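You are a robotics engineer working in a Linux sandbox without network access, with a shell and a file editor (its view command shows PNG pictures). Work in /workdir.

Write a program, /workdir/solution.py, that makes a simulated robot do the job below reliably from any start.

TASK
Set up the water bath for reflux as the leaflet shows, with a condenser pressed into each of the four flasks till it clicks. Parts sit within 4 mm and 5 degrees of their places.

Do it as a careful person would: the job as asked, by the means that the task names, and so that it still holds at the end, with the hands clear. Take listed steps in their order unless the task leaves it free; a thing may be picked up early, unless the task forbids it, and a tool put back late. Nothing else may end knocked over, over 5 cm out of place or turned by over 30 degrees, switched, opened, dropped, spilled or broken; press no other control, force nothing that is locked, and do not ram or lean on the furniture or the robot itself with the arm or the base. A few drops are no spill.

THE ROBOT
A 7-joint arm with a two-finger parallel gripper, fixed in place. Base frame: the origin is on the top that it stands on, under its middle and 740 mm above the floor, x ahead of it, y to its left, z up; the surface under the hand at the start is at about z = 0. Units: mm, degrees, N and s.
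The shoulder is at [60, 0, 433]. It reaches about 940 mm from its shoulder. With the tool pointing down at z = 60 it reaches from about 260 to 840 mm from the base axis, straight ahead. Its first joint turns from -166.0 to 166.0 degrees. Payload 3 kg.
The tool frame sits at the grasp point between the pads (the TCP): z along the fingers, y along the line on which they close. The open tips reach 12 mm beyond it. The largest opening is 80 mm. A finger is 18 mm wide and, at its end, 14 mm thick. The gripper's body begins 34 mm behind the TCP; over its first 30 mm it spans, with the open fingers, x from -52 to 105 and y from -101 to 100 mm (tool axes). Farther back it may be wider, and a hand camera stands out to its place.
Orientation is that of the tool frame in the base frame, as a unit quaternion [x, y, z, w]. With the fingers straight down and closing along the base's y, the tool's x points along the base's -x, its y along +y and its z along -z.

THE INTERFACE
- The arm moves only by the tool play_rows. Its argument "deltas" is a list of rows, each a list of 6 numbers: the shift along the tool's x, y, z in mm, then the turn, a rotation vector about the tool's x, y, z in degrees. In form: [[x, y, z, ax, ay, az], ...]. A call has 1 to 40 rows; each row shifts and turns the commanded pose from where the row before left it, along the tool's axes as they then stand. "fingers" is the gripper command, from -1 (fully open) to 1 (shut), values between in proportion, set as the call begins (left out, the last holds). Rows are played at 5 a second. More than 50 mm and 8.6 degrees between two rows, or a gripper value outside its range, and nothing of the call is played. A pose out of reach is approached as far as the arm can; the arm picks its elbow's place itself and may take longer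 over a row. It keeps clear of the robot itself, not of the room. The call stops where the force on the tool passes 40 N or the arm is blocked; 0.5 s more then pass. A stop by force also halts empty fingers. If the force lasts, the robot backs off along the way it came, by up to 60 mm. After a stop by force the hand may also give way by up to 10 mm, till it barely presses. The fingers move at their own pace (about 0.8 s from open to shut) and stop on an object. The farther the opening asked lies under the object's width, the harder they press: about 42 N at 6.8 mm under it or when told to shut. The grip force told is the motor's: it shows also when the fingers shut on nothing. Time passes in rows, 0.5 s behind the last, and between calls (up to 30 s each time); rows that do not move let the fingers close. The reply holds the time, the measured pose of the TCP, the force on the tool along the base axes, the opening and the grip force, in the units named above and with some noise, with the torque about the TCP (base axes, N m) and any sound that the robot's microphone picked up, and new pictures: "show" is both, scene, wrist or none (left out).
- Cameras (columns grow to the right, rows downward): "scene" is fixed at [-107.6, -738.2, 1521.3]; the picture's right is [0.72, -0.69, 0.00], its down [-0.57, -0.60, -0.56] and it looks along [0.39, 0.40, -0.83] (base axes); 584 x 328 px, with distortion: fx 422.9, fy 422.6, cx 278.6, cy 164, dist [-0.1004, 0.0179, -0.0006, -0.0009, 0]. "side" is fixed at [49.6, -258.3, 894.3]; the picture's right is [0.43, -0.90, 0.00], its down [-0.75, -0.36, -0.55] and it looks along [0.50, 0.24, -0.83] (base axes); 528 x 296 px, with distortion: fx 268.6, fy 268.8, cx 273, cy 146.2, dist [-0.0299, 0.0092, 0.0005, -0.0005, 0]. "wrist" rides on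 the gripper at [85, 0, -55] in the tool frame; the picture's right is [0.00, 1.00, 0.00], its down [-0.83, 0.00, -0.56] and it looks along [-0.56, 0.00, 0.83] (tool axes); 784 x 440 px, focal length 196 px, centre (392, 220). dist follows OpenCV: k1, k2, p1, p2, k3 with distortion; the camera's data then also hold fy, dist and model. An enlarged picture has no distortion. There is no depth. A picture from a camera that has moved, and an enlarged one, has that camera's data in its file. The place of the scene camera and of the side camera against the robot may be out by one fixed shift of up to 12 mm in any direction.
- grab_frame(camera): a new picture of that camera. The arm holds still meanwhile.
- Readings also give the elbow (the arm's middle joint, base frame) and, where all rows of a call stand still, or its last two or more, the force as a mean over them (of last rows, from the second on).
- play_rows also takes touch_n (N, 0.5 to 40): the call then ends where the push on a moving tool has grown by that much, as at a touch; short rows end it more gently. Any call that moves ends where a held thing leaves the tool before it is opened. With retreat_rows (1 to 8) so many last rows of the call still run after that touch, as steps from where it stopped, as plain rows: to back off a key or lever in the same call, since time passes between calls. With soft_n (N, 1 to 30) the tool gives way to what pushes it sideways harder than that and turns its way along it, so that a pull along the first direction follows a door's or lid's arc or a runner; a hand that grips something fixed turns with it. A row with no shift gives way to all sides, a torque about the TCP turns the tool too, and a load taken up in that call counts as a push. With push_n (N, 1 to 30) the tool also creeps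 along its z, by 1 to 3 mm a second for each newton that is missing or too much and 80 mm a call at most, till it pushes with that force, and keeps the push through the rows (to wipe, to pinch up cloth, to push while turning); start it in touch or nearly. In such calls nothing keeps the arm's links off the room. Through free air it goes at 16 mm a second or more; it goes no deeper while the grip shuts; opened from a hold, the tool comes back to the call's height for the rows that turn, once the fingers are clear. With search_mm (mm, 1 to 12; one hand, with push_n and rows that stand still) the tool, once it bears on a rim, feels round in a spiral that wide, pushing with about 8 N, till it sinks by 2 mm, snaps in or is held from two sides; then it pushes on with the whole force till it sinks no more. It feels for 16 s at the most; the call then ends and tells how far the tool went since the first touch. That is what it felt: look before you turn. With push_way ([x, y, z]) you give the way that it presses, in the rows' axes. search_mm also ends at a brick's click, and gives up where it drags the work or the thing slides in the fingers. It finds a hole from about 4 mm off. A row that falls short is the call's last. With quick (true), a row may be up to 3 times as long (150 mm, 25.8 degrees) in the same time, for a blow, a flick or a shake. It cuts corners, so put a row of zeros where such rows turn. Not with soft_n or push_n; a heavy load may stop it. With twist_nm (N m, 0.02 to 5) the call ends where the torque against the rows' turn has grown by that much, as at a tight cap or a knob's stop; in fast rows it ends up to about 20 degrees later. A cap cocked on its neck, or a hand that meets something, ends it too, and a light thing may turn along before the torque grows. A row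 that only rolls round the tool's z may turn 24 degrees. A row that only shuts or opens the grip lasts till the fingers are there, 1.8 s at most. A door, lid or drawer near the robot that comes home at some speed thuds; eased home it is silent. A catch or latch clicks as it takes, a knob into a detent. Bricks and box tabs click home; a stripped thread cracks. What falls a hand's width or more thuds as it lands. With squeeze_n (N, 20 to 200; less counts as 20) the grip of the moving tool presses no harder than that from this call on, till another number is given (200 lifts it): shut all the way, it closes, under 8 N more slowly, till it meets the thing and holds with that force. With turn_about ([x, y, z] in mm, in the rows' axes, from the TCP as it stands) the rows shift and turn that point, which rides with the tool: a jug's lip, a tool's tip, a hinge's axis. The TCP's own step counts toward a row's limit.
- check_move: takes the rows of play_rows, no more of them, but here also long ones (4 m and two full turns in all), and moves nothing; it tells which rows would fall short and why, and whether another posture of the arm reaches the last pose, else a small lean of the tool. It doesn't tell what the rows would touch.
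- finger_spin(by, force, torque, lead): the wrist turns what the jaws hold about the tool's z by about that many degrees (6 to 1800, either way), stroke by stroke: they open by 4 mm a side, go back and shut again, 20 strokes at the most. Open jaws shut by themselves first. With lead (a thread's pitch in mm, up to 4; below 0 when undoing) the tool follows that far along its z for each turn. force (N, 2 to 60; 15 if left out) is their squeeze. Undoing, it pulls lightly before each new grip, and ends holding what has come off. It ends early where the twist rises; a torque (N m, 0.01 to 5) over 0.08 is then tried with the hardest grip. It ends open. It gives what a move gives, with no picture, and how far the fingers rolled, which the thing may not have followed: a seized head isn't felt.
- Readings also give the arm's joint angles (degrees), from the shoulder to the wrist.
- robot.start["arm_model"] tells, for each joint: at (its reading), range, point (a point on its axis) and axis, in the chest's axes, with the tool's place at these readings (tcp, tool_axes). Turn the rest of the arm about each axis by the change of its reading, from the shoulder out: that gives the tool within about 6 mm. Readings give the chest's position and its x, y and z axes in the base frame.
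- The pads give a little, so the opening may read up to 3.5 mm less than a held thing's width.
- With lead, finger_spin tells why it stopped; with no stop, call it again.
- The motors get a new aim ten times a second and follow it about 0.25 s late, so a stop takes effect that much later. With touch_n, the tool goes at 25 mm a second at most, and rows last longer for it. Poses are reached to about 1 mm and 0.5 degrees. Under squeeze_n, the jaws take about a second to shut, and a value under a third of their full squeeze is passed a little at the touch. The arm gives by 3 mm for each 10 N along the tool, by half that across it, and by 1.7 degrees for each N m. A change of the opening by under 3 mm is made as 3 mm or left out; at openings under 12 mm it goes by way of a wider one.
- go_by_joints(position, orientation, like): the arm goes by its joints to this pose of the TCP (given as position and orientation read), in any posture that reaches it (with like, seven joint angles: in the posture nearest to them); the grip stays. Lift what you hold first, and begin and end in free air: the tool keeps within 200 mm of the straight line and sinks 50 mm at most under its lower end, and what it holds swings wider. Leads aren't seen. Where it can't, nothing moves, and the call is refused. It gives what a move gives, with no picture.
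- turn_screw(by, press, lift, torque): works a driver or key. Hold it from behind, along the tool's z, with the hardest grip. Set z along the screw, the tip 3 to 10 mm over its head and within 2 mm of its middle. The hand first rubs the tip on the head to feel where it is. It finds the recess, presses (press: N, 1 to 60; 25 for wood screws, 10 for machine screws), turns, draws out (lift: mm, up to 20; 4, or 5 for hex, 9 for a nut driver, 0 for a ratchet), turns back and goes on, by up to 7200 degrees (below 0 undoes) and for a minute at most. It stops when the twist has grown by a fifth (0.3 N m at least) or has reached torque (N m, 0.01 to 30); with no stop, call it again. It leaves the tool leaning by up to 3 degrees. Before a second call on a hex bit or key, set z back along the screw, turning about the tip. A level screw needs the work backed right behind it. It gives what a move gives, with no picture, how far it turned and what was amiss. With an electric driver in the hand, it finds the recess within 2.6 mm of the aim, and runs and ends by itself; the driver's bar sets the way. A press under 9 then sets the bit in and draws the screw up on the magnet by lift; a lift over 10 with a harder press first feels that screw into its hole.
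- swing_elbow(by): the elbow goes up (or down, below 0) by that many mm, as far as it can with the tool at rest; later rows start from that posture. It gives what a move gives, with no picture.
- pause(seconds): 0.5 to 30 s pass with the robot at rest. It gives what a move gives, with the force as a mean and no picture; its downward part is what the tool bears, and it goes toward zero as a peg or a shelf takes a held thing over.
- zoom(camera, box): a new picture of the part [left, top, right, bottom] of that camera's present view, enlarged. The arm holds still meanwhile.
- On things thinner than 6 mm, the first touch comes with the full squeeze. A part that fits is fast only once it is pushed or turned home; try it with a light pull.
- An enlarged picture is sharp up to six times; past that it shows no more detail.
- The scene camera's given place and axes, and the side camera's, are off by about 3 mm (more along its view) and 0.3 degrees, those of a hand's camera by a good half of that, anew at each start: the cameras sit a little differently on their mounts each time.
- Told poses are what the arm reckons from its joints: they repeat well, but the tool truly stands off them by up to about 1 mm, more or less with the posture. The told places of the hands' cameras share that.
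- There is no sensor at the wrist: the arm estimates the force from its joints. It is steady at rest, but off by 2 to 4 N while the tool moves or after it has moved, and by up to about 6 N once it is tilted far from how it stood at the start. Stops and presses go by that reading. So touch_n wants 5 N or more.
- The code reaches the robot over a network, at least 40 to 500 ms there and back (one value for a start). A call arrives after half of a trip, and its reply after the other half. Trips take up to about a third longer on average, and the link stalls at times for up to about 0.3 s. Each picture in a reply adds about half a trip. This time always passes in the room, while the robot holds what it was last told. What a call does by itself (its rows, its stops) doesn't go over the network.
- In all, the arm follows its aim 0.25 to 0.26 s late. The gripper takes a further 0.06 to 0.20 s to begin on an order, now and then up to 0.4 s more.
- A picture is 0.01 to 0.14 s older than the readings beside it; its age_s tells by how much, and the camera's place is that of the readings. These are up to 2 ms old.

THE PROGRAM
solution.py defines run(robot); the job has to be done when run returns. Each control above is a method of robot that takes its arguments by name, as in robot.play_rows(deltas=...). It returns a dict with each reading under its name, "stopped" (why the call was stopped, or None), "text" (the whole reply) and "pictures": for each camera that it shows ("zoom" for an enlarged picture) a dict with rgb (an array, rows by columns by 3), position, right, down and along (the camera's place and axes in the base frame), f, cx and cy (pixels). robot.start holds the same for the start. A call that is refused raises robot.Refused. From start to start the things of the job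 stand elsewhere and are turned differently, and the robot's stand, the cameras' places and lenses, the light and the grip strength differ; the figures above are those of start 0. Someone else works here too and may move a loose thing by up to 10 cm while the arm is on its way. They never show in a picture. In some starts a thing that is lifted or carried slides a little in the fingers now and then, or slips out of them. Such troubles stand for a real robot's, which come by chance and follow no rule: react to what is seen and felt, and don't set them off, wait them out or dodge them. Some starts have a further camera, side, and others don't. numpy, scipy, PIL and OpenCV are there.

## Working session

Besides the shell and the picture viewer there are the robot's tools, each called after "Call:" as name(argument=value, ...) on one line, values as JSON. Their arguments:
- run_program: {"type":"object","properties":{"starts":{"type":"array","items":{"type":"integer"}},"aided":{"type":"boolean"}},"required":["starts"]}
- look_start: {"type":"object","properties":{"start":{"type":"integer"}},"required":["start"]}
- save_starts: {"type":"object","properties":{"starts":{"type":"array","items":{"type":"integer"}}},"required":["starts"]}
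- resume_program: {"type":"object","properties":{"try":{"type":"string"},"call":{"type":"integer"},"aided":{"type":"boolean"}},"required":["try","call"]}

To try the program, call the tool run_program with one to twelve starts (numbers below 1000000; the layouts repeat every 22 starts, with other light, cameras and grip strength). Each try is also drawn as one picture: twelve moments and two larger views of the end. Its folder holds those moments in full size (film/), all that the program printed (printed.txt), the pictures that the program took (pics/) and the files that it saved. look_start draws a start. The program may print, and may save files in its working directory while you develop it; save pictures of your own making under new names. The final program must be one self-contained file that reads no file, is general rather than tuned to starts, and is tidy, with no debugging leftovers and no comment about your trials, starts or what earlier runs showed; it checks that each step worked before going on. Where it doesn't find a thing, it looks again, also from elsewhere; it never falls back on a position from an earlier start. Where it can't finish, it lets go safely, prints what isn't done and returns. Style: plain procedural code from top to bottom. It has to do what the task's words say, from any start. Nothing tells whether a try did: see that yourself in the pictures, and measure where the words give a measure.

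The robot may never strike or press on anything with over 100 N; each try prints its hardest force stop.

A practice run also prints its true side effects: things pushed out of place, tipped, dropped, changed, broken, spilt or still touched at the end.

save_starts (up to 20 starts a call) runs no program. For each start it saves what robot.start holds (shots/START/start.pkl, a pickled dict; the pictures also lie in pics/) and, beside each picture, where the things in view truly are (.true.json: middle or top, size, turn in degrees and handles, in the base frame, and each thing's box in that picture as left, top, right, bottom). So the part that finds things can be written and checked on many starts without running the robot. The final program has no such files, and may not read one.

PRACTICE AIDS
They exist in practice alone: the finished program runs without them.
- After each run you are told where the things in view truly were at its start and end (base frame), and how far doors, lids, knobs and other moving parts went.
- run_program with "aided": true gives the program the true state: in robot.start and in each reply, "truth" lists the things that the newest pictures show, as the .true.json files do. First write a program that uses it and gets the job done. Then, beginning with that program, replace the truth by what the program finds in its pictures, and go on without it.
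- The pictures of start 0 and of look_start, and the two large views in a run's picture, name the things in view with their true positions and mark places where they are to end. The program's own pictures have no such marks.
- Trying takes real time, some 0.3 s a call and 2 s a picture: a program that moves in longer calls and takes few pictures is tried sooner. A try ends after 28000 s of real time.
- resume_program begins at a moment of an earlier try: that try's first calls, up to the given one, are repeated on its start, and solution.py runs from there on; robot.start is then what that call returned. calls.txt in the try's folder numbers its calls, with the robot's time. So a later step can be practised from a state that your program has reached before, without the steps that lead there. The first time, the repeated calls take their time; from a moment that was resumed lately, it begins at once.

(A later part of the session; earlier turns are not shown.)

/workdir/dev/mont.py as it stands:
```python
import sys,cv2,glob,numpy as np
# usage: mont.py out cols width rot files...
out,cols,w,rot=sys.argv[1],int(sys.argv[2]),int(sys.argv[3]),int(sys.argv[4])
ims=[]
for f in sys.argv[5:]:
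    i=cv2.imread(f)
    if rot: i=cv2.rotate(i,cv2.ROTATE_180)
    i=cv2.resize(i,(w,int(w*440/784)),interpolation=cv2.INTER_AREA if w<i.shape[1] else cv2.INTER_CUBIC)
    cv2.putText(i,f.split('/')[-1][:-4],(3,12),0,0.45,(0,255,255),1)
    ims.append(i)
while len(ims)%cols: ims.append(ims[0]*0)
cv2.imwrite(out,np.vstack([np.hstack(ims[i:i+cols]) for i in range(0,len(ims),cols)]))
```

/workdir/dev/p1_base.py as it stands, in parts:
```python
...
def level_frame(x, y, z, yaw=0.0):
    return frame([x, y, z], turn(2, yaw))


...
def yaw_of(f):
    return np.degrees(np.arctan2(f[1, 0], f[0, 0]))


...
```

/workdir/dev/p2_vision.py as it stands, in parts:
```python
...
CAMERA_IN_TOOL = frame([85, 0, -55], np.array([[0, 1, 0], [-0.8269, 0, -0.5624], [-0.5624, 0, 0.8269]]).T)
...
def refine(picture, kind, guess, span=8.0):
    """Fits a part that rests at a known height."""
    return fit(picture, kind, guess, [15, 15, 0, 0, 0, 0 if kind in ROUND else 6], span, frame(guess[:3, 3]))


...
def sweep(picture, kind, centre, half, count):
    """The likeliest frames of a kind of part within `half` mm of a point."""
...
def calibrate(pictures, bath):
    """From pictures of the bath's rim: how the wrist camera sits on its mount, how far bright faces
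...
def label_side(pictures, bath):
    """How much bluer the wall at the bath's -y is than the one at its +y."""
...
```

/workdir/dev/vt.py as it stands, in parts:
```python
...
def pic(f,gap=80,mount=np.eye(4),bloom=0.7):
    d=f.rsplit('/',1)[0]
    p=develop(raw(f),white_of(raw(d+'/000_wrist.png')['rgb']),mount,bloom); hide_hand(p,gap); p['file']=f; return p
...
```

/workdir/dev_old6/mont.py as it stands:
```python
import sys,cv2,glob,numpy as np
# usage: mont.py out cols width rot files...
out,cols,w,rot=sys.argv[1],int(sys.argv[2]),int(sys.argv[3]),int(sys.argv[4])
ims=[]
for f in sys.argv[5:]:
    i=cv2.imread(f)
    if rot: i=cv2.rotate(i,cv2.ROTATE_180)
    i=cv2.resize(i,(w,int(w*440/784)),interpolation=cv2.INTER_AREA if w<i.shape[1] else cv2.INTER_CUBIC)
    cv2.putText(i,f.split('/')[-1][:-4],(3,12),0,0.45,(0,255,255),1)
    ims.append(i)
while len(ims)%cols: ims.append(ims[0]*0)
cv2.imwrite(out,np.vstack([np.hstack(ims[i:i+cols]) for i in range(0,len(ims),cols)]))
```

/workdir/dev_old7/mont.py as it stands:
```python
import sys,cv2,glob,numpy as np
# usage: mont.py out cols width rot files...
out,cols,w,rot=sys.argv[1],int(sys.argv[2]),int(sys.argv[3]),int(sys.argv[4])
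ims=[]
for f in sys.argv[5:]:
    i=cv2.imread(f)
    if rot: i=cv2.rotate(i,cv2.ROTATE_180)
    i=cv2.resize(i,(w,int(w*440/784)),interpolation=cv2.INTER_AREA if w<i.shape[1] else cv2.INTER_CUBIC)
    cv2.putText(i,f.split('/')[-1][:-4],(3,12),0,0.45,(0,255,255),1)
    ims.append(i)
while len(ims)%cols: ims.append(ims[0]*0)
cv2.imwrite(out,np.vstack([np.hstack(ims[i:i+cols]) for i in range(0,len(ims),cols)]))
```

Call:
run_program(starts=[24,25,26,28,29,30,31,34,36,37,38,39], aided=true)

```text
start 24: the program ran to its end; ended at 133 s after 69 calls; force stops 0; side effects: none; picture: runs/051_start24/film.png
truly, at the start (base frame, mm): flask rack middle [308.0, 192.0, 36.0], turned 0.0 degrees; bath cover middle [267.0, -39.0, 18.0], turned 6.0 degrees; reflux flask middle [695.0, 24.0, 55.0], turned -179.0 degrees; cover ring middle [447.0, -115.0, 12.0], turned -178.0 degrees; reflux flask middle [782.0, 34.0, 55.0], turned 166.0 degrees; cover ring middle [565.0, -99.0, 12.0], turned -177.0 degrees; reflux flask middle [928.0, 15.0, 55.0], turned -177.0 degrees; cover ring middle [676.0, -85.0, 12.0], turned -160.0 degrees; reflux flask middle [923.0, -109.0, 55.0], turned 168.0 degrees; cover ring middle [813.0, -104.0, 12.0], turned -164.0 degrees; bath thermometer middle [886.0, 230.0, 101.0], turned -161.0 degrees; air condenser middle [692.0, 162.0, 124.0], turned -161.0 degrees; air condenser middle [739.0, 179.0, 124.0], turned -161.0 degrees; air condenser middle [787.0, 195.0, 124.0], turned -161.0 degrees; air condenser middle [834.0, 212.0, 124.0], turned -161.0 degrees; leaflet middle [475.0, 415.0, 133.0], turned -2.0 degrees
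truly, at the end (base frame, mm): flask rack middle [320.0, 171.0, 88.0], turned 0.0 degrees; bath cover middle [267.0, -39.0, 18.0], turned 6.0 degrees; reflux flask middle [695.0, 24.0, 55.0], turned -179.0 degrees; cover ring middle [447.0, -115.0, 12.0], turned -178.0 degrees; reflux flask middle [782.0, 34.0, 55.0], turned 166.0 degrees; cover ring middle [565.0, -99.0, 12.0], turned -177.0 degrees; reflux flask middle [928.0, 15.0, 55.0], turned -177.0 degrees; cover ring middle [676.0, -85.0, 12.0], turned -160.0 degrees; reflux flask middle [923.0, -109.0, 55.0], turned 168.0 degrees; cover ring middle [813.0, -104.0, 12.0], turned -164.0 degrees; bath thermometer middle [886.0, 230.0, 101.0], turned -161.0 degrees; air condenser middle [692.0, 162.0, 124.0], turned -161.0 degrees; air condenser middle [739.0, 179.0, 124.0], turned -161.0 degrees; air condenser middle [787.0, 195.0, 124.0], turned -161.0 degrees; air condenser middle [834.0, 212.0, 124.0], turned -161.0 degrees; leaflet middle [475.0, 415.0, 133.0], turned -2.0 degrees
Stopped: dropped. Not in place: 1 x rack, 4 x flask, 1 x cover, 4 x ring, 1 x thermometer, 4 x condenser

start 25: the program ran to its end; ended at 114 s after 59 calls; force stops 0; side effects: none; picture: runs/051_start25/film.png
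truly, at the start (base frame, mm): flask rack middle [257.0, 181.0, 36.0], turned -8.0 degrees; bath cover middle [259.0, -41.0, 18.0], turned -3.0 degrees; reflux flask middle [691.0, 66.0, 55.0], turned -155.0 degrees; cover ring middle [439.0, -84.0, 12.0], turned 156.0 degrees; reflux flask middle [795.0, 18.0, 55.0], turned -164.0 degrees; cover ring middle [562.0, -108.0, 12.0], turned -165.0 degrees; reflux flask middle [887.0, 39.0, 55.0], turned -179.0 degrees; cover ring middle [676.0, -67.0, 12.0], turned -169.0 degrees; reflux flask middle [921.0, -84.0, 55.0], turned -165.0 degrees; cover ring middle [804.0, -107.0, 12.0], turned -177.0 degrees; bath thermometer middle [932.0, 166.0, 101.0], turned 177.0 degrees; air condenser middle [727.0, 176.0, 124.0], turned 177.0 degrees; air condenser middle [777.0, 174.0, 124.0], turned 177.0 degrees; air condenser middle [827.0, 171.0, 124.0], turned 177.0 degrees; air condenser middle [877.0, 169.0, 124.0], turned 177.0 degrees; leaflet middle [456.0, 398.0, 133.0], turned -1.0 degrees
truly, at the end (base frame, mm): flask rack middle [446.0, 110.0, 142.0], turned -2.0 degrees; bath cover middle [259.0, -41.0, 18.0], turned -3.0 degrees; reflux flask middle [691.0, 66.0, 55.0], turned -155.0 degrees; cover ring middle [439.0, -84.0, 12.0], turned 156.0 degrees; reflux flask middle [795.0, 18.0, 55.0], turned -164.0 degrees; cover ring middle [562.0, -108.0, 12.0], turned -165.0 degrees; reflux flask middle [887.0, 39.0, 55.0], turned -179.0 degrees; cover ring middle [676.0, -67.0, 12.0], turned -169.0 degrees; reflux flask middle [921.0, -84.0, 55.0], turned -165.0 degrees; cover ring middle [804.0, -107.0, 12.0], turned -177.0 degrees; bath thermometer middle [932.0, 166.0, 101.0], turned 177.0 degrees; air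 condenser middle [727.0, 176.0, 124.0], turned 177.0 degrees; air condenser middle [777.0, 174.0, 124.0], turned 177.0 degrees; air condenser middle [827.0, 171.0, 124.0], turned 177.0 degrees; air condenser middle [877.0, 169.0, 124.0], turned 177.0 degrees
Stopped: dropped. Not in place: 1 x rack, 4 x flask, 1 x cover, 4 x ring, 1 x thermometer, 4 x condenser

start 26: the program ran to its end; ended at 339 s after 193 calls; force stops 0; side effects: none; picture: runs/051_start26/film.png
truly, at the start (base frame, mm): flask rack middle [308.0, -34.0, 36.0], turned 1.0 degrees; bath cover middle [216.0, -252.0, 18.0], turned -3.0 degrees; reflux flask middle [676.0, -177.0, 55.0], turned 170.0 degrees; cover ring middle [436.0, -296.0, 12.0], turned 155.0 degrees; reflux flask middle [783.0, -164.0, 55.0], turned -169.0 degrees; cover ring middle [571.0, -271.0, 12.0], turned -176.0 degrees; reflux flask middle [900.0, -184.0, 55.0], turned -177.0 degrees; cover ring middle [681.0, -311.0, 12.0], turned -173.0 degrees; reflux flask middle [892.0, -295.0, 55.0], turned -159.0 degrees; cover ring middle [793.0, -309.0, 12.0], turned 176.0 degrees; bath thermometer middle [900.0, -43.0, 101.0], turned -175.0 degrees; air condenser middle [696.0, -61.0, 124.0], turned -175.0 degrees; air condenser middle [746.0, -57.0, 124.0], turned -175.0 degrees; air condenser middle [795.0, -53.0, 124.0], turned -175.0 degrees; air condenser middle [845.0, -48.0, 124.0], turned -175.0 degrees; leaflet middle [471.0, 174.0, 133.0], turned 0.0 degrees
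truly, at the end (base frame, mm): flask rack middle [508.0, -120.0, 62.0], turned 0.0 degrees; bath cover middle [343.0, -176.0, 76.0], turned 12.0 degrees; reflux flask middle [554.0, -163.0, 85.0], turned -162.0 degrees; cover ring middle [436.0, -296.0, 12.0], turned 155.0 degrees; reflux flask middle [553.0, -74.0, 85.0], turned -166.0 degrees; cover ring middle [571.0, -271.0, 12.0], turned -176.0 degrees; reflux flask middle [464.0, -164.0, 85.0], turned -137.0 degrees; cover ring middle [681.0, -311.0, 12.0], turned -173.0 degrees; reflux flask middle [465.0, -75.0, 85.0], turned 24.0 degrees; cover ring middle [793.0, -309.0, 12.0], turned 176.0 degrees; bath thermometer middle [900.0, -43.0, 101.0], turned -175.0 degrees; air condenser middle [696.0, -61.0, 124.0], turned -175.0 degrees; air condenser middle [746.0, -57.0, 124.0], turned -175.0 degrees; air condenser middle [795.0, -53.0, 124.0], turned -175.0 degrees; air condenser middle [845.0, -48.0, 124.0], turned -175.0 degrees
Stopped: dropped. Not in place: 1 x cover, 4 x ring, 1 x thermometer, 4 x condenser

start 28: the program ran to its end; ended at 346 s after 196 calls; force stops 0; side effects: none; picture: runs/051_start28/film.png
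truly, at the start (base frame, mm): flask rack middle [290.0, 184.0, 36.0], turned -4.0 degrees; bath cover middle [270.0, -43.0, 18.0], turned -8.0 degrees; reflux flask middle [667.0, 62.0, 55.0], turned 168.0 degrees; cover ring middle [448.0, -93.0, 12.0], turned -179.0 degrees; reflux flask middle [774.0, 76.0, 55.0], turned -163.0 degrees; cover ring middle [552.0, -84.0, 12.0], turned -166.0 degrees; reflux flask middle [918.0, 123.0, 55.0], turned 156.0 degrees; cover ring middle [681.0, -50.0, 12.0], turned -169.0 degrees; reflux flask middle [937.0, -11.0, 55.0], turned -168.0 degrees; cover ring middle [826.0, -53.0, 12.0], turned 145.0 degrees; bath thermometer middle [787.0, 214.0, 101.0], turned 175.0 degrees; air condenser middle [583.0, 232.0, 124.0], turned 175.0 degrees; air condenser middle [632.0, 228.0, 124.0], turned 175.0 degrees; air condenser middle [682.0, 223.0, 124.0], turned 175.0 degrees; air condenser middle [732.0, 219.0, 124.0], turned 175.0 degrees; condenser holder middle [687.0, 223.0, 31.0], turned -5.0 degrees
truly, at the end (base frame, mm): flask rack middle [512.0, 80.0, 62.0], turned 0.0 degrees; bath cover middle [353.0, -86.0, 68.0], turned -9.0 degrees; reflux flask middle [556.0, 125.0, 85.0], turned -139.0 degrees; cover ring middle [448.0, -93.0, 12.0], turned -179.0 degrees; reflux flask middle [555.0, 36.0, 85.0], turned -165.0 degrees; cover ring middle [552.0, -84.0, 12.0], turned -166.0 degrees; reflux flask middle [468.0, 124.0, 85.0], turned -75.0 degrees; cover ring middle [681.0, -50.0, 12.0], turned -169.0 degrees; reflux flask middle [468.0, 38.0, 85.0], turned -81.0 degrees; cover ring middle [826.0, -53.0, 12.0], turned 145.0 degrees; bath thermometer middle [787.0, 214.0, 101.0], turned 175.0 degrees; air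 condenser middle [583.0, 232.0, 124.0], turned 175.0 degrees; air condenser middle [632.0, 228.0, 124.0], turned 175.0 degrees; air condenser middle [682.0, 223.0, 124.0], turned 175.0 degrees; air condenser middle [732.0, 219.0, 124.0], turned 175.0 degrees
Stopped: dropped. Not in place: 1 x cover, 4 x ring, 1 x thermometer, 4 x condenser

start 29: the program ran to its end; ended at 105 s after 59 calls; force stops 0; side effects: none; picture: runs/051_start29/film.png
truly, at the start (base frame, mm): flask rack middle [239.0, 192.0, 36.0], turned 7.0 degrees; bath cover middle [264.0, -59.0, 18.0], turned 2.0 degrees; reflux flask middle [677.0, 38.0, 55.0], turned 165.0 degrees; cover ring middle [454.0, -94.0, 12.0], turned 172.0 degrees; reflux flask middle [792.0, 16.0, 55.0], turned -179.0 degrees; cover ring middle [559.0, -115.0, 12.0], turned -178.0 degrees; reflux flask middle [922.0, 15.0, 55.0], turned 176.0 degrees; cover ring middle [680.0, -60.0, 12.0], turned 173.0 degrees; reflux flask middle [883.0, -109.0, 55.0], turned 157.0 degrees; cover ring middle [785.0, -83.0, 12.0], turned 179.0 degrees; bath thermometer middle [885.0, 181.0, 101.0], turned -172.0 degrees; air condenser middle [682.0, 153.0, 124.0], turned -172.0 degrees; air condenser middle [732.0, 159.0, 124.0], turned -172.0 degrees; air condenser middle [781.0, 166.0, 124.0], turned -172.0 degrees; air condenser middle [831.0, 173.0, 124.0], turned -172.0 degrees; leaflet middle [588.0, 379.0, 133.0], turned 3.0 degrees
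truly, at the end (base frame, mm): flask rack middle [472.0, 99.0, 142.0], turned 1.0 degrees; bath cover middle [264.0, -59.0, 18.0], turned 2.0 degrees; reflux flask middle [677.0, 38.0, 55.0], turned 165.0 degrees; cover ring middle [454.0, -94.0, 12.0], turned 172.0 degrees; reflux flask middle [792.0, 16.0, 55.0], turned -179.0 degrees; cover ring middle [559.0, -115.0, 12.0], turned -178.0 degrees; reflux flask middle [922.0, 15.0, 55.0], turned 176.0 degrees; cover ring middle [680.0, -60.0, 12.0], turned 173.0 degrees; reflux flask middle [883.0, -109.0, 55.0], turned 157.0 degrees; cover ring middle [785.0, -83.0, 12.0], turned 179.0 degrees; bath thermometer middle [885.0, 181.0, 101.0], turned -172.0 degrees; air condenser middle [682.0, 153.0, 124.0], turned -172.0 degrees; air condenser middle [732.0, 159.0, 124.0], turned -172.0 degrees; air condenser middle [781.0, 166.0, 124.0], turned -172.0 degrees; air condenser middle [831.0, 173.0, 124.0], turned -172.0 degrees
Stopped: dropped. Not in place: 1 x rack, 4 x flask, 1 x cover, 4 x ring, 1 x thermometer, 4 x condenser

start 30: the program ran to its end; ended at 386 s after 212 calls; force stops 0; side effects: none; picture: runs/051_start30/film.png
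truly, at the start (base frame, mm): flask rack middle [248.0, 195.0, 36.0], turned -2.0 degrees; bath cover middle [281.0, -10.0, 18.0], turned 0.0 degrees; reflux flask middle [670.0, 134.0, 55.0], turned 164.0 degrees; cover ring middle [451.0, -87.0, 12.0], turned -170.0 degrees; reflux flask middle [780.0, 106.0, 55.0], turned 166.0 degrees; cover ring middle [560.0, -73.0, 12.0], turned 175.0 degrees; reflux flask middle [903.0, 76.0, 55.0], turned -174.0 degrees; cover ring middle [671.0, -124.0, 12.0], turned -180.0 degrees; reflux flask middle [933.0, -12.0, 55.0], turned 177.0 degrees; cover ring middle [705.0, -18.0, 12.0], turned 180.0 degrees; bath thermometer middle [816.0, 244.0, 101.0], turned -178.0 degrees; air condenser middle [612.0, 236.0, 124.0], turned -178.0 degrees; air condenser middle [662.0, 238.0, 124.0], turned -178.0 degrees; air condenser middle [711.0, 240.0, 124.0], turned -178.0 degrees; air condenser middle [761.0, 242.0, 124.0], turned -178.0 degrees
truly, at the end (base frame, mm): flask rack middle [510.0, 80.0, 62.0], turned 0.0 degrees; bath cover middle [317.0, 45.0, 68.0], turned 3.0 degrees; reflux flask middle [555.0, 125.0, 85.0], turned 165.0 degrees; cover ring middle [451.0, -87.0, 12.0], turned -170.0 degrees; reflux flask middle [555.0, 37.0, 85.0], turned 162.0 degrees; cover ring middle [560.0, -73.0, 12.0], turned 175.0 degrees; reflux flask middle [466.0, 124.0, 85.0], turned -12.0 degrees; cover ring middle [671.0, -124.0, 12.0], turned -180.0 degrees; reflux flask middle [466.0, 36.0, 85.0], turned -94.0 degrees; cover ring middle [705.0, -18.0, 12.0], turned 180.0 degrees; bath thermometer middle [816.0, 244.0, 101.0], turned -178.0 degrees; air condenser middle [612.0, 236.0, 124.0], turned -178.0 degrees; air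 condenser middle [662.0, 238.0, 124.0], turned -178.0 degrees; air condenser middle [711.0, 240.0, 124.0], turned -178.0 degrees; air condenser middle [761.0, 242.0, 124.0], turned -178.0 degrees
180  316s TROUBLE text=it is not where it was
Stopped: dropped. Not in place: 1 x cover, 4 x ring, 1 x thermometer, 4 x condenser

start 31: the program ran to its end; ended at 417 s after 220 calls; force stops 0; side effects: none; picture: runs/051_start31/film.png
truly, at the start (base frame, mm): flask rack middle [272.0, 174.0, 36.0], turned 3.0 degrees; bath cover middle [246.0, -47.0, 18.0], turned 3.0 degrees; reflux flask middle [671.0, 77.0, 55.0], turned 160.0 degrees; cover ring middle [435.0, -72.0, 12.0], turned -163.0 degrees; reflux flask middle [796.0, 23.0, 55.0], turned 174.0 degrees; cover ring middle [547.0, -123.0, 12.0], turned 180.0 degrees; reflux flask middle [913.0, 35.0, 55.0], turned -166.0 degrees; cover ring middle [663.0, -119.0, 12.0], turned 176.0 degrees; reflux flask middle [931.0, -111.0, 55.0], turned -175.0 degrees; cover ring middle [792.0, -107.0, 12.0], turned 179.0 degrees; bath thermometer middle [916.0, 183.0, 101.0], turned 177.0 degrees; air condenser middle [711.0, 195.0, 124.0], turned 177.0 degrees; air condenser middle [761.0, 192.0, 124.0], turned 177.0 degrees; air condenser middle [811.0, 189.0, 124.0], turned 177.0 degrees; air condenser middle [861.0, 186.0, 124.0], turned 177.0 degrees
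truly, at the end (base frame, mm): flask rack middle [510.0, 80.0, 62.0], turned 0.0 degrees; bath cover middle [318.0, -1.0, 68.0], turned 8.0 degrees; reflux flask middle [555.0, 125.0, 85.0], turned -163.0 degrees; cover ring middle [435.0, -72.0, 12.0], turned -163.0 degrees; reflux flask middle [554.0, 36.0, 85.0], turned 161.0 degrees; cover ring middle [547.0, -123.0, 12.0], turned 180.0 degrees; reflux flask middle [465.0, 125.0, 85.0], turned -14.0 degrees; cover ring middle [663.0, -119.0, 12.0], turned 176.0 degrees; reflux flask middle [467.0, 36.0, 85.0], turned -51.0 degrees; cover ring middle [792.0, -107.0, 12.0], turned 179.0 degrees; bath thermometer middle [916.0, 183.0, 101.0], turned 177.0 degrees; air condenser middle [711.0, 195.0, 124.0], turned 177.0 degrees; air condenser middle [761.0, 192.0, 124.0], turned 177.0 degrees; air condenser middle [811.0, 189.0, 124.0], turned 177.0 degrees; air condenser middle [861.0, 186.0, 124.0], turned 177.0 degrees
161  308s TROUBLE text=it hangs askew
Stopped: dropped. Not in place: 1 x cover, 4 x ring, 1 x thermometer, 4 x condenser

start 34: the program ran to its end; ended at 844 s after 502 calls; force stops 0; side effects: none; picture: runs/051_start34/film.png
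truly, at the start (base frame, mm): flask rack middle [238.0, 176.0, 36.0], turned -7.0 degrees; bath cover middle [250.0, -42.0, 18.0], turned 0.0 degrees; reflux flask middle [688.0, 17.0, 55.0], turned -168.0 degrees; cover ring middle [446.0, -104.0, 12.0], turned 175.0 degrees; reflux flask middle [793.0, 5.0, 55.0], turned -173.0 degrees; cover ring middle [569.0, -64.0, 12.0], turned 171.0 degrees; reflux flask middle [910.0, 3.0, 55.0], turned -175.0 degrees; cover ring middle [680.0, -104.0, 12.0], turned 177.0 degrees; reflux flask middle [916.0, -90.0, 55.0], turned -179.0 degrees; cover ring middle [782.0, -113.0, 12.0], turned -175.0 degrees; bath thermometer middle [889.0, 116.0, 101.0], turned 169.0 degrees; air condenser middle [687.0, 155.0, 124.0], turned 169.0 degrees; air condenser middle [736.0, 145.0, 124.0], turned 169.0 degrees; air condenser middle [786.0, 136.0, 124.0], turned 169.0 degrees; air condenser middle [835.0, 126.0, 124.0], turned 169.0 degrees; leaflet middle [504.0, 413.0, 133.0], turned 0.0 degrees
truly, at the end (base frame, mm): flask rack middle [511.0, 80.0, 62.0], turned 0.0 degrees; bath cover middle [510.0, 80.0, 117.0], turned 0.0 degrees; reflux flask middle [553.0, 123.0, 85.0], turned -155.0 degrees; cover ring middle [466.0, 125.0, 115.0], turned -154.0 degrees; reflux flask middle [553.0, 36.0, 85.0], turned -169.0 degrees; cover ring middle [554.0, 125.0, 115.0], turned -114.0 degrees; reflux flask middle [467.0, 124.0, 85.0], turned -20.0 degrees; cover ring middle [553.0, 36.0, 115.0], turned -170.0 degrees; reflux flask middle [465.0, 36.0, 85.0], turned -84.0 degrees; cover ring middle [465.0, 37.0, 115.0], turned -161.0 degrees; bath thermometer middle [511.0, 156.0, 148.0], turned -109.0 degrees; air condenser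 middle [553.0, 123.0, 202.0], turned 169.0 degrees; air condenser middle [553.0, 36.0, 202.0], turned 135.0 degrees; air condenser middle [467.0, 124.0, 202.0], turned 175.0 degrees; air condenser middle [465.0, 36.0, 202.0], turned 165.0 degrees
 48   96s TROUBLE text=stopped in row 4: the held thing left the tool; the commanded pose is now the measured

start 36: the program ran to its end; ended at 387 s after 205 calls; force stops 0; side effects: none; picture: runs/051_start36/film.png
truly, at the start (base frame, mm): flask rack middle [287.0, 86.0, 36.0], turned -14.0 degrees; bath cover middle [215.0, -160.0, 18.0], turned 2.0 degrees; reflux flask middle [676.0, -77.0, 55.0], turned -158.0 degrees; cover ring middle [407.0, -165.0, 12.0], turned -169.0 degrees; reflux flask middle [778.0, -98.0, 55.0], turned 173.0 degrees; cover ring middle [534.0, -186.0, 12.0], turned 176.0 degrees; reflux flask middle [916.0, -103.0, 55.0], turned 163.0 degrees; cover ring middle [654.0, -213.0, 12.0], turned 180.0 degrees; reflux flask middle [919.0, -210.0, 55.0], turned -173.0 degrees; cover ring middle [796.0, -208.0, 12.0], turned -161.0 degrees; bath thermometer middle [927.0, 66.0, 101.0], turned -171.0 degrees; air condenser middle [725.0, 34.0, 124.0], turned -171.0 degrees; air condenser middle [774.0, 42.0, 124.0], turned -171.0 degrees; air condenser middle [823.0, 49.0, 124.0], turned -171.0 degrees; air condenser middle [873.0, 57.0, 124.0], turned -171.0 degrees; leaflet middle [492.0, 324.0, 133.0], turned -1.0 degrees
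truly, at the end (base frame, mm): flask rack middle [512.0, -18.0, 62.0], turned 0.0 degrees; bath cover middle [215.0, -160.0, 18.0], turned 2.0 degrees; reflux flask middle [556.0, -62.0, 85.0], turned -127.0 degrees; cover ring middle [407.0, -165.0, 12.0], turned -169.0 degrees; reflux flask middle [554.0, 26.0, 85.0], turned 169.0 degrees; cover ring middle [534.0, -186.0, 12.0], turned 176.0 degrees; reflux flask middle [467.0, -61.0, 85.0], turned -116.0 degrees; cover ring middle [654.0, -213.0, 12.0], turned 180.0 degrees; reflux flask middle [964.0, -186.0, 55.0], turned -172.0 degrees; cover ring middle [796.0, -208.0, 12.0], turned -161.0 degrees; bath thermometer middle [927.0, 66.0, 101.0], turned -171.0 degrees; air condenser middle [668.0, 181.0, 13.0], turned 146.0 degrees; air condenser middle [774.0, 42.0, 124.0], turned -171.0 degrees; air condenser middle [823.0, 49.0, 124.0], turned -171.0 degrees; air condenser middle [873.0, 57.0, 124.0], turned -171.0 degrees; condenser holder middle [828.0, 50.0, 31.0], turned 9.0 degrees
151  279s TROUBLE text=it is not where it was
155  288s TROUBLE text=it is out of reach
Stopped: a condenser has not gone back into its holder. Not in place: 1 x flask, 1 x cover, 4 x ring, 1 x thermometer, 4 x condenser

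start 37: the program ran to its end; ended at 101 s after 60 calls; force stops 0; side effects: none; picture: runs/051_start37/film.png
truly, at the start (base frame, mm): flask rack middle [215.0, 238.0, 36.0], turned -4.0 degrees; bath cover middle [268.0, -2.0, 18.0], turned 6.0 degrees; reflux flask middle [669.0, 74.0, 55.0], turned -177.0 degrees; cover ring middle [461.0, -48.0, 12.0], turned 179.0 degrees; reflux flask middle [763.0, 62.0, 55.0], turned -175.0 degrees; cover ring middle [573.0, -33.0, 12.0], turned 174.0 degrees; reflux flask middle [894.0, 57.0, 55.0], turned 158.0 degrees; cover ring middle [680.0, -62.0, 12.0], turned 179.0 degrees; reflux flask middle [927.0, -53.0, 55.0], turned 161.0 degrees; cover ring middle [775.0, -59.0, 12.0], turned 179.0 degrees; bath thermometer middle [937.0, 182.0, 101.0], turned 167.0 degrees; air condenser middle [738.0, 230.0, 124.0], turned 167.0 degrees; air condenser middle [787.0, 218.0, 124.0], turned 167.0 degrees; air condenser middle [835.0, 206.0, 124.0], turned 167.0 degrees; air condenser middle [884.0, 195.0, 124.0], turned 167.0 degrees; leaflet middle [558.0, 441.0, 133.0], turned 3.0 degrees
truly, at the end (base frame, mm): flask rack middle [429.0, 162.0, 142.0], turned -2.0 degrees; bath cover middle [268.0, -2.0, 18.0], turned 6.0 degrees; reflux flask middle [669.0, 74.0, 55.0], turned -177.0 degrees; cover ring middle [461.0, -48.0, 12.0], turned 179.0 degrees; reflux flask middle [763.0, 62.0, 55.0], turned -175.0 degrees; cover ring middle [573.0, -33.0, 12.0], turned 174.0 degrees; reflux flask middle [894.0, 57.0, 55.0], turned 158.0 degrees; cover ring middle [680.0, -62.0, 12.0], turned 179.0 degrees; reflux flask middle [927.0, -53.0, 55.0], turned 161.0 degrees; cover ring middle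 [775.0, -59.0, 12.0], turned 179.0 degrees; bath thermometer middle [937.0, 182.0, 101.0], turned 167.0 degrees; air condenser middle [738.0, 230.0, 124.0], turned 167.0 degrees; air condenser middle [787.0, 218.0, 124.0], turned 167.0 degrees; air condenser middle [835.0, 206.0, 124.0], turned 167.0 degrees; air condenser middle [884.0, 195.0, 124.0], turned 167.0 degrees
Stopped: dropped. Not in place: 1 x rack, 4 x flask, 1 x cover, 4 x ring, 1 x thermometer, 4 x condenser

start 38: the program ran to its end; ended at 356 s after 198 calls; force stops 0; side effects: none; picture: runs/051_start38/film.png
truly, at the start (base frame, mm): flask rack middle [252.0, 198.0, 36.0], turned 3.0 degrees; bath cover middle [238.0, -28.0, 18.0], turned -4.0 degrees; reflux flask middle [664.0, 55.0, 55.0], turned -179.0 degrees; cover ring middle [414.0, -90.0, 12.0], turned -174.0 degrees; reflux flask middle [792.0, 35.0, 55.0], turned 159.0 degrees; cover ring middle [567.0, -101.0, 12.0], turned 169.0 degrees; reflux flask middle [921.0, 6.0, 55.0], turned 157.0 degrees; cover ring middle [674.0, -102.0, 12.0], turned 171.0 degrees; reflux flask middle [915.0, -95.0, 55.0], turned 166.0 degrees; cover ring middle [788.0, -89.0, 12.0], turned -168.0 degrees; bath thermometer middle [862.0, 154.0, 101.0], turned 170.0 degrees; air condenser middle [660.0, 189.0, 124.0], turned 170.0 degrees; air condenser middle [709.0, 181.0, 124.0], turned 170.0 degrees; air condenser middle [758.0, 172.0, 124.0], turned 170.0 degrees; air condenser middle [808.0, 164.0, 124.0], turned 170.0 degrees; condenser holder middle [763.0, 171.0, 31.0], turned -10.0 degrees
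truly, at the end (base frame, mm): flask rack middle [510.0, 80.0, 62.0], turned 0.0 degrees; bath cover middle [506.0, 74.0, 124.0], turned 1.0 degrees; reflux flask middle [555.0, 125.0, 85.0], turned -125.0 degrees; cover ring middle [414.0, -90.0, 12.0], turned -174.0 degrees; reflux flask middle [553.0, 36.0, 85.0], turned 175.0 degrees; cover ring middle [567.0, -101.0, 12.0], turned 169.0 degrees; reflux flask middle [465.0, 37.0, 85.0], turned -66.0 degrees; cover ring middle [674.0, -102.0, 12.0], turned 171.0 degrees; reflux flask middle [466.0, 125.0, 85.0], turned -110.0 degrees; cover ring middle [788.0, -89.0, 12.0], turned -168.0 degrees; bath thermometer middle [862.0, 154.0, 101.0], turned 170.0 degrees; air condenser middle [660.0, 189.0, 124.0], turned 170.0 degrees; air condenser middle [709.0, 181.0, 124.0], turned 170.0 degrees; air condenser middle [758.0, 172.0, 124.0], turned 170.0 degrees; air condenser middle [808.0, 164.0, 124.0], turned 170.0 degrees
Stopped: dropped. Not in place: 1 x cover, 4 x ring, 1 x thermometer, 4 x condenser

start 39: the program ran to its end; ended at 160 s after 82 calls; force stops 0; side effects: none; picture: runs/051_start39/film.png
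truly, at the start (base frame, mm): flask rack middle [426.0, -741.0, 36.0], turned 135.0 degrees; bath cover middle [563.0, -546.0, 18.0], turned 134.0 degrees; reflux flask middle [204.0, -328.0, 55.0], turned -25.0 degrees; cover ring middle [438.0, -398.0, 12.0], turned -45.0 degrees; reflux flask middle [97.0, -306.0, 55.0], turned -41.0 degrees; cover ring middle [372.0, -308.0, 12.0], turned -54.0 degrees; reflux flask middle [55.0, -226.0, 55.0], turned -48.0 degrees; cover ring middle [292.0, -236.0, 12.0], turned -49.0 degrees; reflux flask middle [223.0, -175.0, 55.0], turned -21.0 degrees; cover ring middle [190.0, -241.0, 12.0], turned -81.0 degrees; bath thermometer middle [-67.0, -292.0, 101.0], turned -55.0 degrees; air condenser middle [50.0, -460.0, 124.0], turned -55.0 degrees; air condenser middle [22.0, -419.0, 124.0], turned -55.0 degrees; air condenser middle [-7.0, -378.0, 124.0], turned -55.0 degrees; air condenser middle [-35.0, -337.0, 124.0], turned -55.0 degrees
truly, at the end (base frame, mm): flask rack middle [426.0, -741.0, 36.0], turned 135.0 degrees; bath cover middle [563.0, -546.0, 18.0], turned 134.0 degrees; reflux flask middle [204.0, -328.0, 55.0], turned -25.0 degrees; cover ring middle [438.0, -398.0, 12.0], turned -45.0 degrees; reflux flask middle [97.0, -306.0, 55.0], turned -41.0 degrees; cover ring middle [372.0, -308.0, 12.0], turned -54.0 degrees; reflux flask middle [55.0, -226.0, 55.0], turned -48.0 degrees; cover ring middle [292.0, -236.0, 12.0], turned -49.0 degrees; reflux flask middle [223.0, -175.0, 55.0], turned -21.0 degrees; cover ring middle [190.0, -241.0, 12.0], turned -81.0 degrees; bath thermometer middle [-67.0, -292.0, 101.0], turned -55.0 degrees; air condenser middle [50.0, -460.0, 124.0], turned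 -55.0 degrees; air condenser middle [22.0, -419.0, 124.0], turned -55.0 degrees; air condenser middle [-7.0, -378.0, 124.0], turned -55.0 degrees; air condenser middle [-35.0, -337.0, 124.0], turned -55.0 degrees; leaflet middle [118.0, -763.0, 133.0], turned 137.0 degrees
 49   86s TROUBLE text=none was found
 67  118s TROUBLE text=it is out of reach
 70  126s TROUBLE text=it is out of reach
 73  134s TROUBLE text=it is out of reach
 76  143s TROUBLE text=it is out of reach
 79  151s TROUBLE text=it is out of reach
 82  159s TROUBLE text=it is out of reach
Stopped: a rack is not in place: it is out of reach. Not in place: 1 x rack, 4 x flask, 1 x cover, 4 x ring, 1 x thermometer, 4 x condenser
```

```bash
cd /workdir; cut -c1-210 runs/051_start39/log.txt | head -30; echo; sed -n '/^15[0-9] /,$p' runs/051_start36/log.txt | cut -c1-230
```

```text
 22   31s bath [299.0, -472.5, 0.0] -135.18 agree=0.81 blue=0.03 mount=[-1.87, 0.82, 5.19] bloom=0.32
 25   35s stock ho0 ra0 co0 fl0 ri3
 28   41s stock ho0 ra0 co0 fl0 ri3
 31   46s stock ho1 ra0 co0 fl4 ri4
 34   52s stock ho1 ra0 co0 fl4 ri4
 37   58s stock ho1 ra0 co0 fl4 ri4
 40   65s stock ho1 ra0 co0 fl4 ri4
 43   72s stock ho1 ra0 co1 fl4 ri4
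 46   79s stock ho1 ra0 co1 fl4 ri4
 49   86s stock ho1 ra0 co1 fl4 ri4
 49   86s TROUBLE text=none was found
 52   90s stock ho1 ra0 co1 fl4 ri4
 55   96s stock ho1 ra0 co1 fl4 ri4
 58  102s stock ho1 ra0 co1 fl4 ri4
 61  107s stock ho1 ra0 co1 fl4 ri4
 64  112s stock ho1 ra1 co1 fl4 ri4
 67  118s stock ho1 ra1 co1 fl4 ri4
 67  118s TROUBLE text=it is out of reach
 70  126s stock ho1 ra1 co1 fl4 ri4
 70  126s TROUBLE text=it is out of reach
 73  134s stock ho1 ra1 co1 fl4 ri4
 73  134s TROUBLE text=it is out of reach
 76  143s stock ho1 ra1 co1 fl4 ri4
 76  143s TROUBLE text=it is out of reach
 79  151s stock ho1 ra1 co1 fl4 ri4
 79  151s TROUBLE text=it is out of reach
 82  159s stock ho1 ra1 co1 fl4 ri4
 82  159s TROUBLE text=it is out of reach

151  279s hover flask true[964, -186, 55] tilt0 err[-38.4, -23.6, 0.0] lean 0.0 moved[7.4, -1.1, 0.0] score=0.13
151  279s TROUBLE text=it is not where it was
155  288s stock ho1 ra0 co1 fl1 ri4
155  288s TROUBLE text=it is out of reach
155  288s plan grip=[54.0, 46.0, 153.0, 5.0] want=[-17.0, 15.0, 15.0, 114.0, 59.0, 40.0, -101.0]
159  303s hover condenser true[725, 34, 124] tilt0 err[-4.6, -4.0, -0.0] lean 0.0 moved[-3.8, -4.8, 0.0] score=0.77
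162  308s grip condenser true[725, 34, 124] tilt0 err[-4.3, -4.4, 0.0] lean 0.0 gap 19.8 F[-1.0, -3.0, 2.0] lag[0.7, 0.1, 0.3]
166  313s hand condenser true[724, 34, 321] tilt0 err[-1.6, -0.8, -0.4] lean 0.2 moved[2.3, 3.6, -0.1] score=0.63
169  320s hand condenser true[967, -185, 246] tilt1 err[-1.0, 0.7, -0.6] lean 0.3 moved[-0.1, 0.2, -0.3] score=0.67
170  320s sight flask true[964, -186, 55] tilt0 err[0.4, 1.1, 0.0] lean 0.0 moved[1.8, 0.5, 0.0] score=0.99 shown=0.12
171  323s entry condenser lean 0.3 togoal[-0.5, -0.0, 36.7] gap 19.8 F[-1.0, -2.0, 2.0] lag[-0.0, 0.0, 0.2]
175  327s down condenser true[964, -186, 178] tilt0 err[-1.5, 0.2, -0.7] lean 0.2 togoal[0.1, -0.5, 5.3] gap 19.8 F[-2.0, -3.0, -0.0] lag[-0.4, 0.2, -0.6] text=None sway=0.0
176  327s hand condenser true[964, -186, 178] tilt0 err[-1.2, 0.3, -0.9] lean 0.1 moved[0.4, 0.0, -0.1] score=0.68
178  337s entry condenser lean 0.3 togoal[-0.7, -0.8, 36.3] gap 19.8 F[-1.0, -2.0, 1.0] lag[0.3, -0.4, -1.2]
181  340s down condenser true[722, 31, 150] tilt0 err[-0.4, -0.6, -1.0] lean 0.2 togoal[1.6, 0.4, 25.0] gap 19.8 F[-2.0, -3.0, 2.0] lag[0.0, 0.0, 0.0] text=TOUCH sway=0.0
183  341s hand condenser true[721, 31, 162] tilt0 err[-1.0, 0.1, -1.2] lean 0.5 moved[-0.1, 0.2, -0.4] score=0.68
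184  344s entry condenser lean 0.5 togoal[-0.9, 0.4, 36.2] gap 19.8 F[-2.0, -3.0, 1.0] lag[-1.5, 0.4, 0.4]
188  354s down condenser true[722, 29, 150] tilt1 err[0.1, -0.2, -1.5] lean 0.3 togoal[1.9, -0.8, 24.5] gap 19.8 F[0.0, -3.0, 3.0] lag[0.0, 0.0, 0.0] text=TOUCH sway=1.5
190  355s hand condenser true[721, 28, 162] tilt1 err[-1.3, 0.6, -1.6] lean 0.4 moved[-1.5, 0.5, 0.1] score=0.65
191  358s entry condenser lean 0.4 togoal[-0.3, 0.6, 36.2] gap 19.8 F[-0.0, -2.0, 2.0] lag[-0.4, 0.5, 0.1]
195  368s down condenser true[723, 29, 150] tilt1 err[-1.1, 0.2, -2.1] lean 0.7 togoal[1.6, 0.3, 23.9] gap 19.9 F[-0.0, -2.0, 3.0] lag[0.0, 0.0, 0.0] text=TOUCH sway=2.5
197  369s hand condenser true[722, 29, 162] tilt1 err[-1.6, 1.1, -1.7] lean 0.8 moved[-0.5, 0.7, 0.1] score=0.68
198  372s entry condenser lean 0.2 togoal[0.7, -0.5, 35.1] gap 19.9 F[-1.0, -2.0, 1.0] lag[-0.7, 0.1, -0.6]
202  382s down condenser true[722, 26, 150] tilt2 err[-1.3, 3.3, -2.7] lean 0.4 togoal[-0.1, -0.4, 23.3] gap 19.9 F[-0.0, -2.0, 4.0] lag[0.0, 0.0, 0.0] text=TOUCH sway=4.0
```

```bash
cd /workdir; export OMP_NUM_THREADS=1; ls runs/051_start39/pics | grep png | head -12 | tr '\n' ' '; cat > dev/s2.py <<'E'
exec(open('/workdir/dev/vt.py').read())
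import os
d=sys.argv[1]
fs=sorted(glob.glob(d+'/pics/*_zoom.png'))[:6]
w=sorted(glob.glob(d+'/pics/*_wrist.png'))[1]
p=pic(w,80,bloom=0.6)
mid=(p['camera']@np.linalg.inv(CAMERA_IN_TOOL))[:3,3]
for g in sweep(p,'bath',np.array([290,-474,0.]),400,3):
    for y in (0,90):
        pl,s,sh=refine(p,'bath',g@level_frame(0,0,0,y)); print(pl[:3,3],round(yaw_of(pl),1),round(s,2),round(sh,2))
pics=[pic(f,80,bloom=0.6) for f in fs]
for b in (level_frame(295,-473,0,-135),level_frame(295,-473,0,135)):
    m,bl,bath,ag=calibrate(pics,b); print([round(refine(q,'bath',b,10.)[1],2) for q in pics],m[:3,3],bl,bath[:3,3],yaw_of(bath),ag,label_side(pics,bath))
E
python3 dev/s2.py runs/051_start39; python3 dev/mont.py /tmp/m.png 3 420 0 $(ls runs/051_start39/pics/*_wrist.png | sed -n 2p) $(ls runs/051_start39/pics/*_zoom.png | head -6)
```

```text
000_scene.png 000_side.png 000_wrist.png 004_wrist.png 008_zoom.png 010_zoom.png 015_zoom.png 019_zoom.png 021_zoom.png 026_zoom.png 030_zoom.png 034_zoom.png [ 283.22 -472.65    0.  ] 134.9 0.51 1.0
[ 294.76 -475.05    0.  ] -135.2 0.55 1.0
[ 306.44 -495.47    0.  ] 135.6 0.35 1.0
[ 315.1  -497.31    0.  ] -132.9 0.3 1.0
[ 241.32 -515.21    0.  ] 136.0 0.37 1.0
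[ 247.4  -522.77    0.  ] -133.8 0.37 1.0
[np.float64(0.55), np.float64(0.51), np.float64(0.48), np.float64(0.36), np.float64(0.42), np.float64(0.44)] [-1.33  1.58  4.7 ] 0.606222152020358 [ 298.84 -472.57    0.  ] -134.85766341154857 0.7192811746229376 0.027757935
[np.float64(0.49), np.float64(0.49), np.float64(0.45), np.float64(0.48), np.float64(0.28), np.float64(0.41)] [-3.26  2.92  5.42] 0.41869194449246044 [ 287.48 -472.26    0.  ] 135.20870419480522 0.8939423947420613 0.10982184
```

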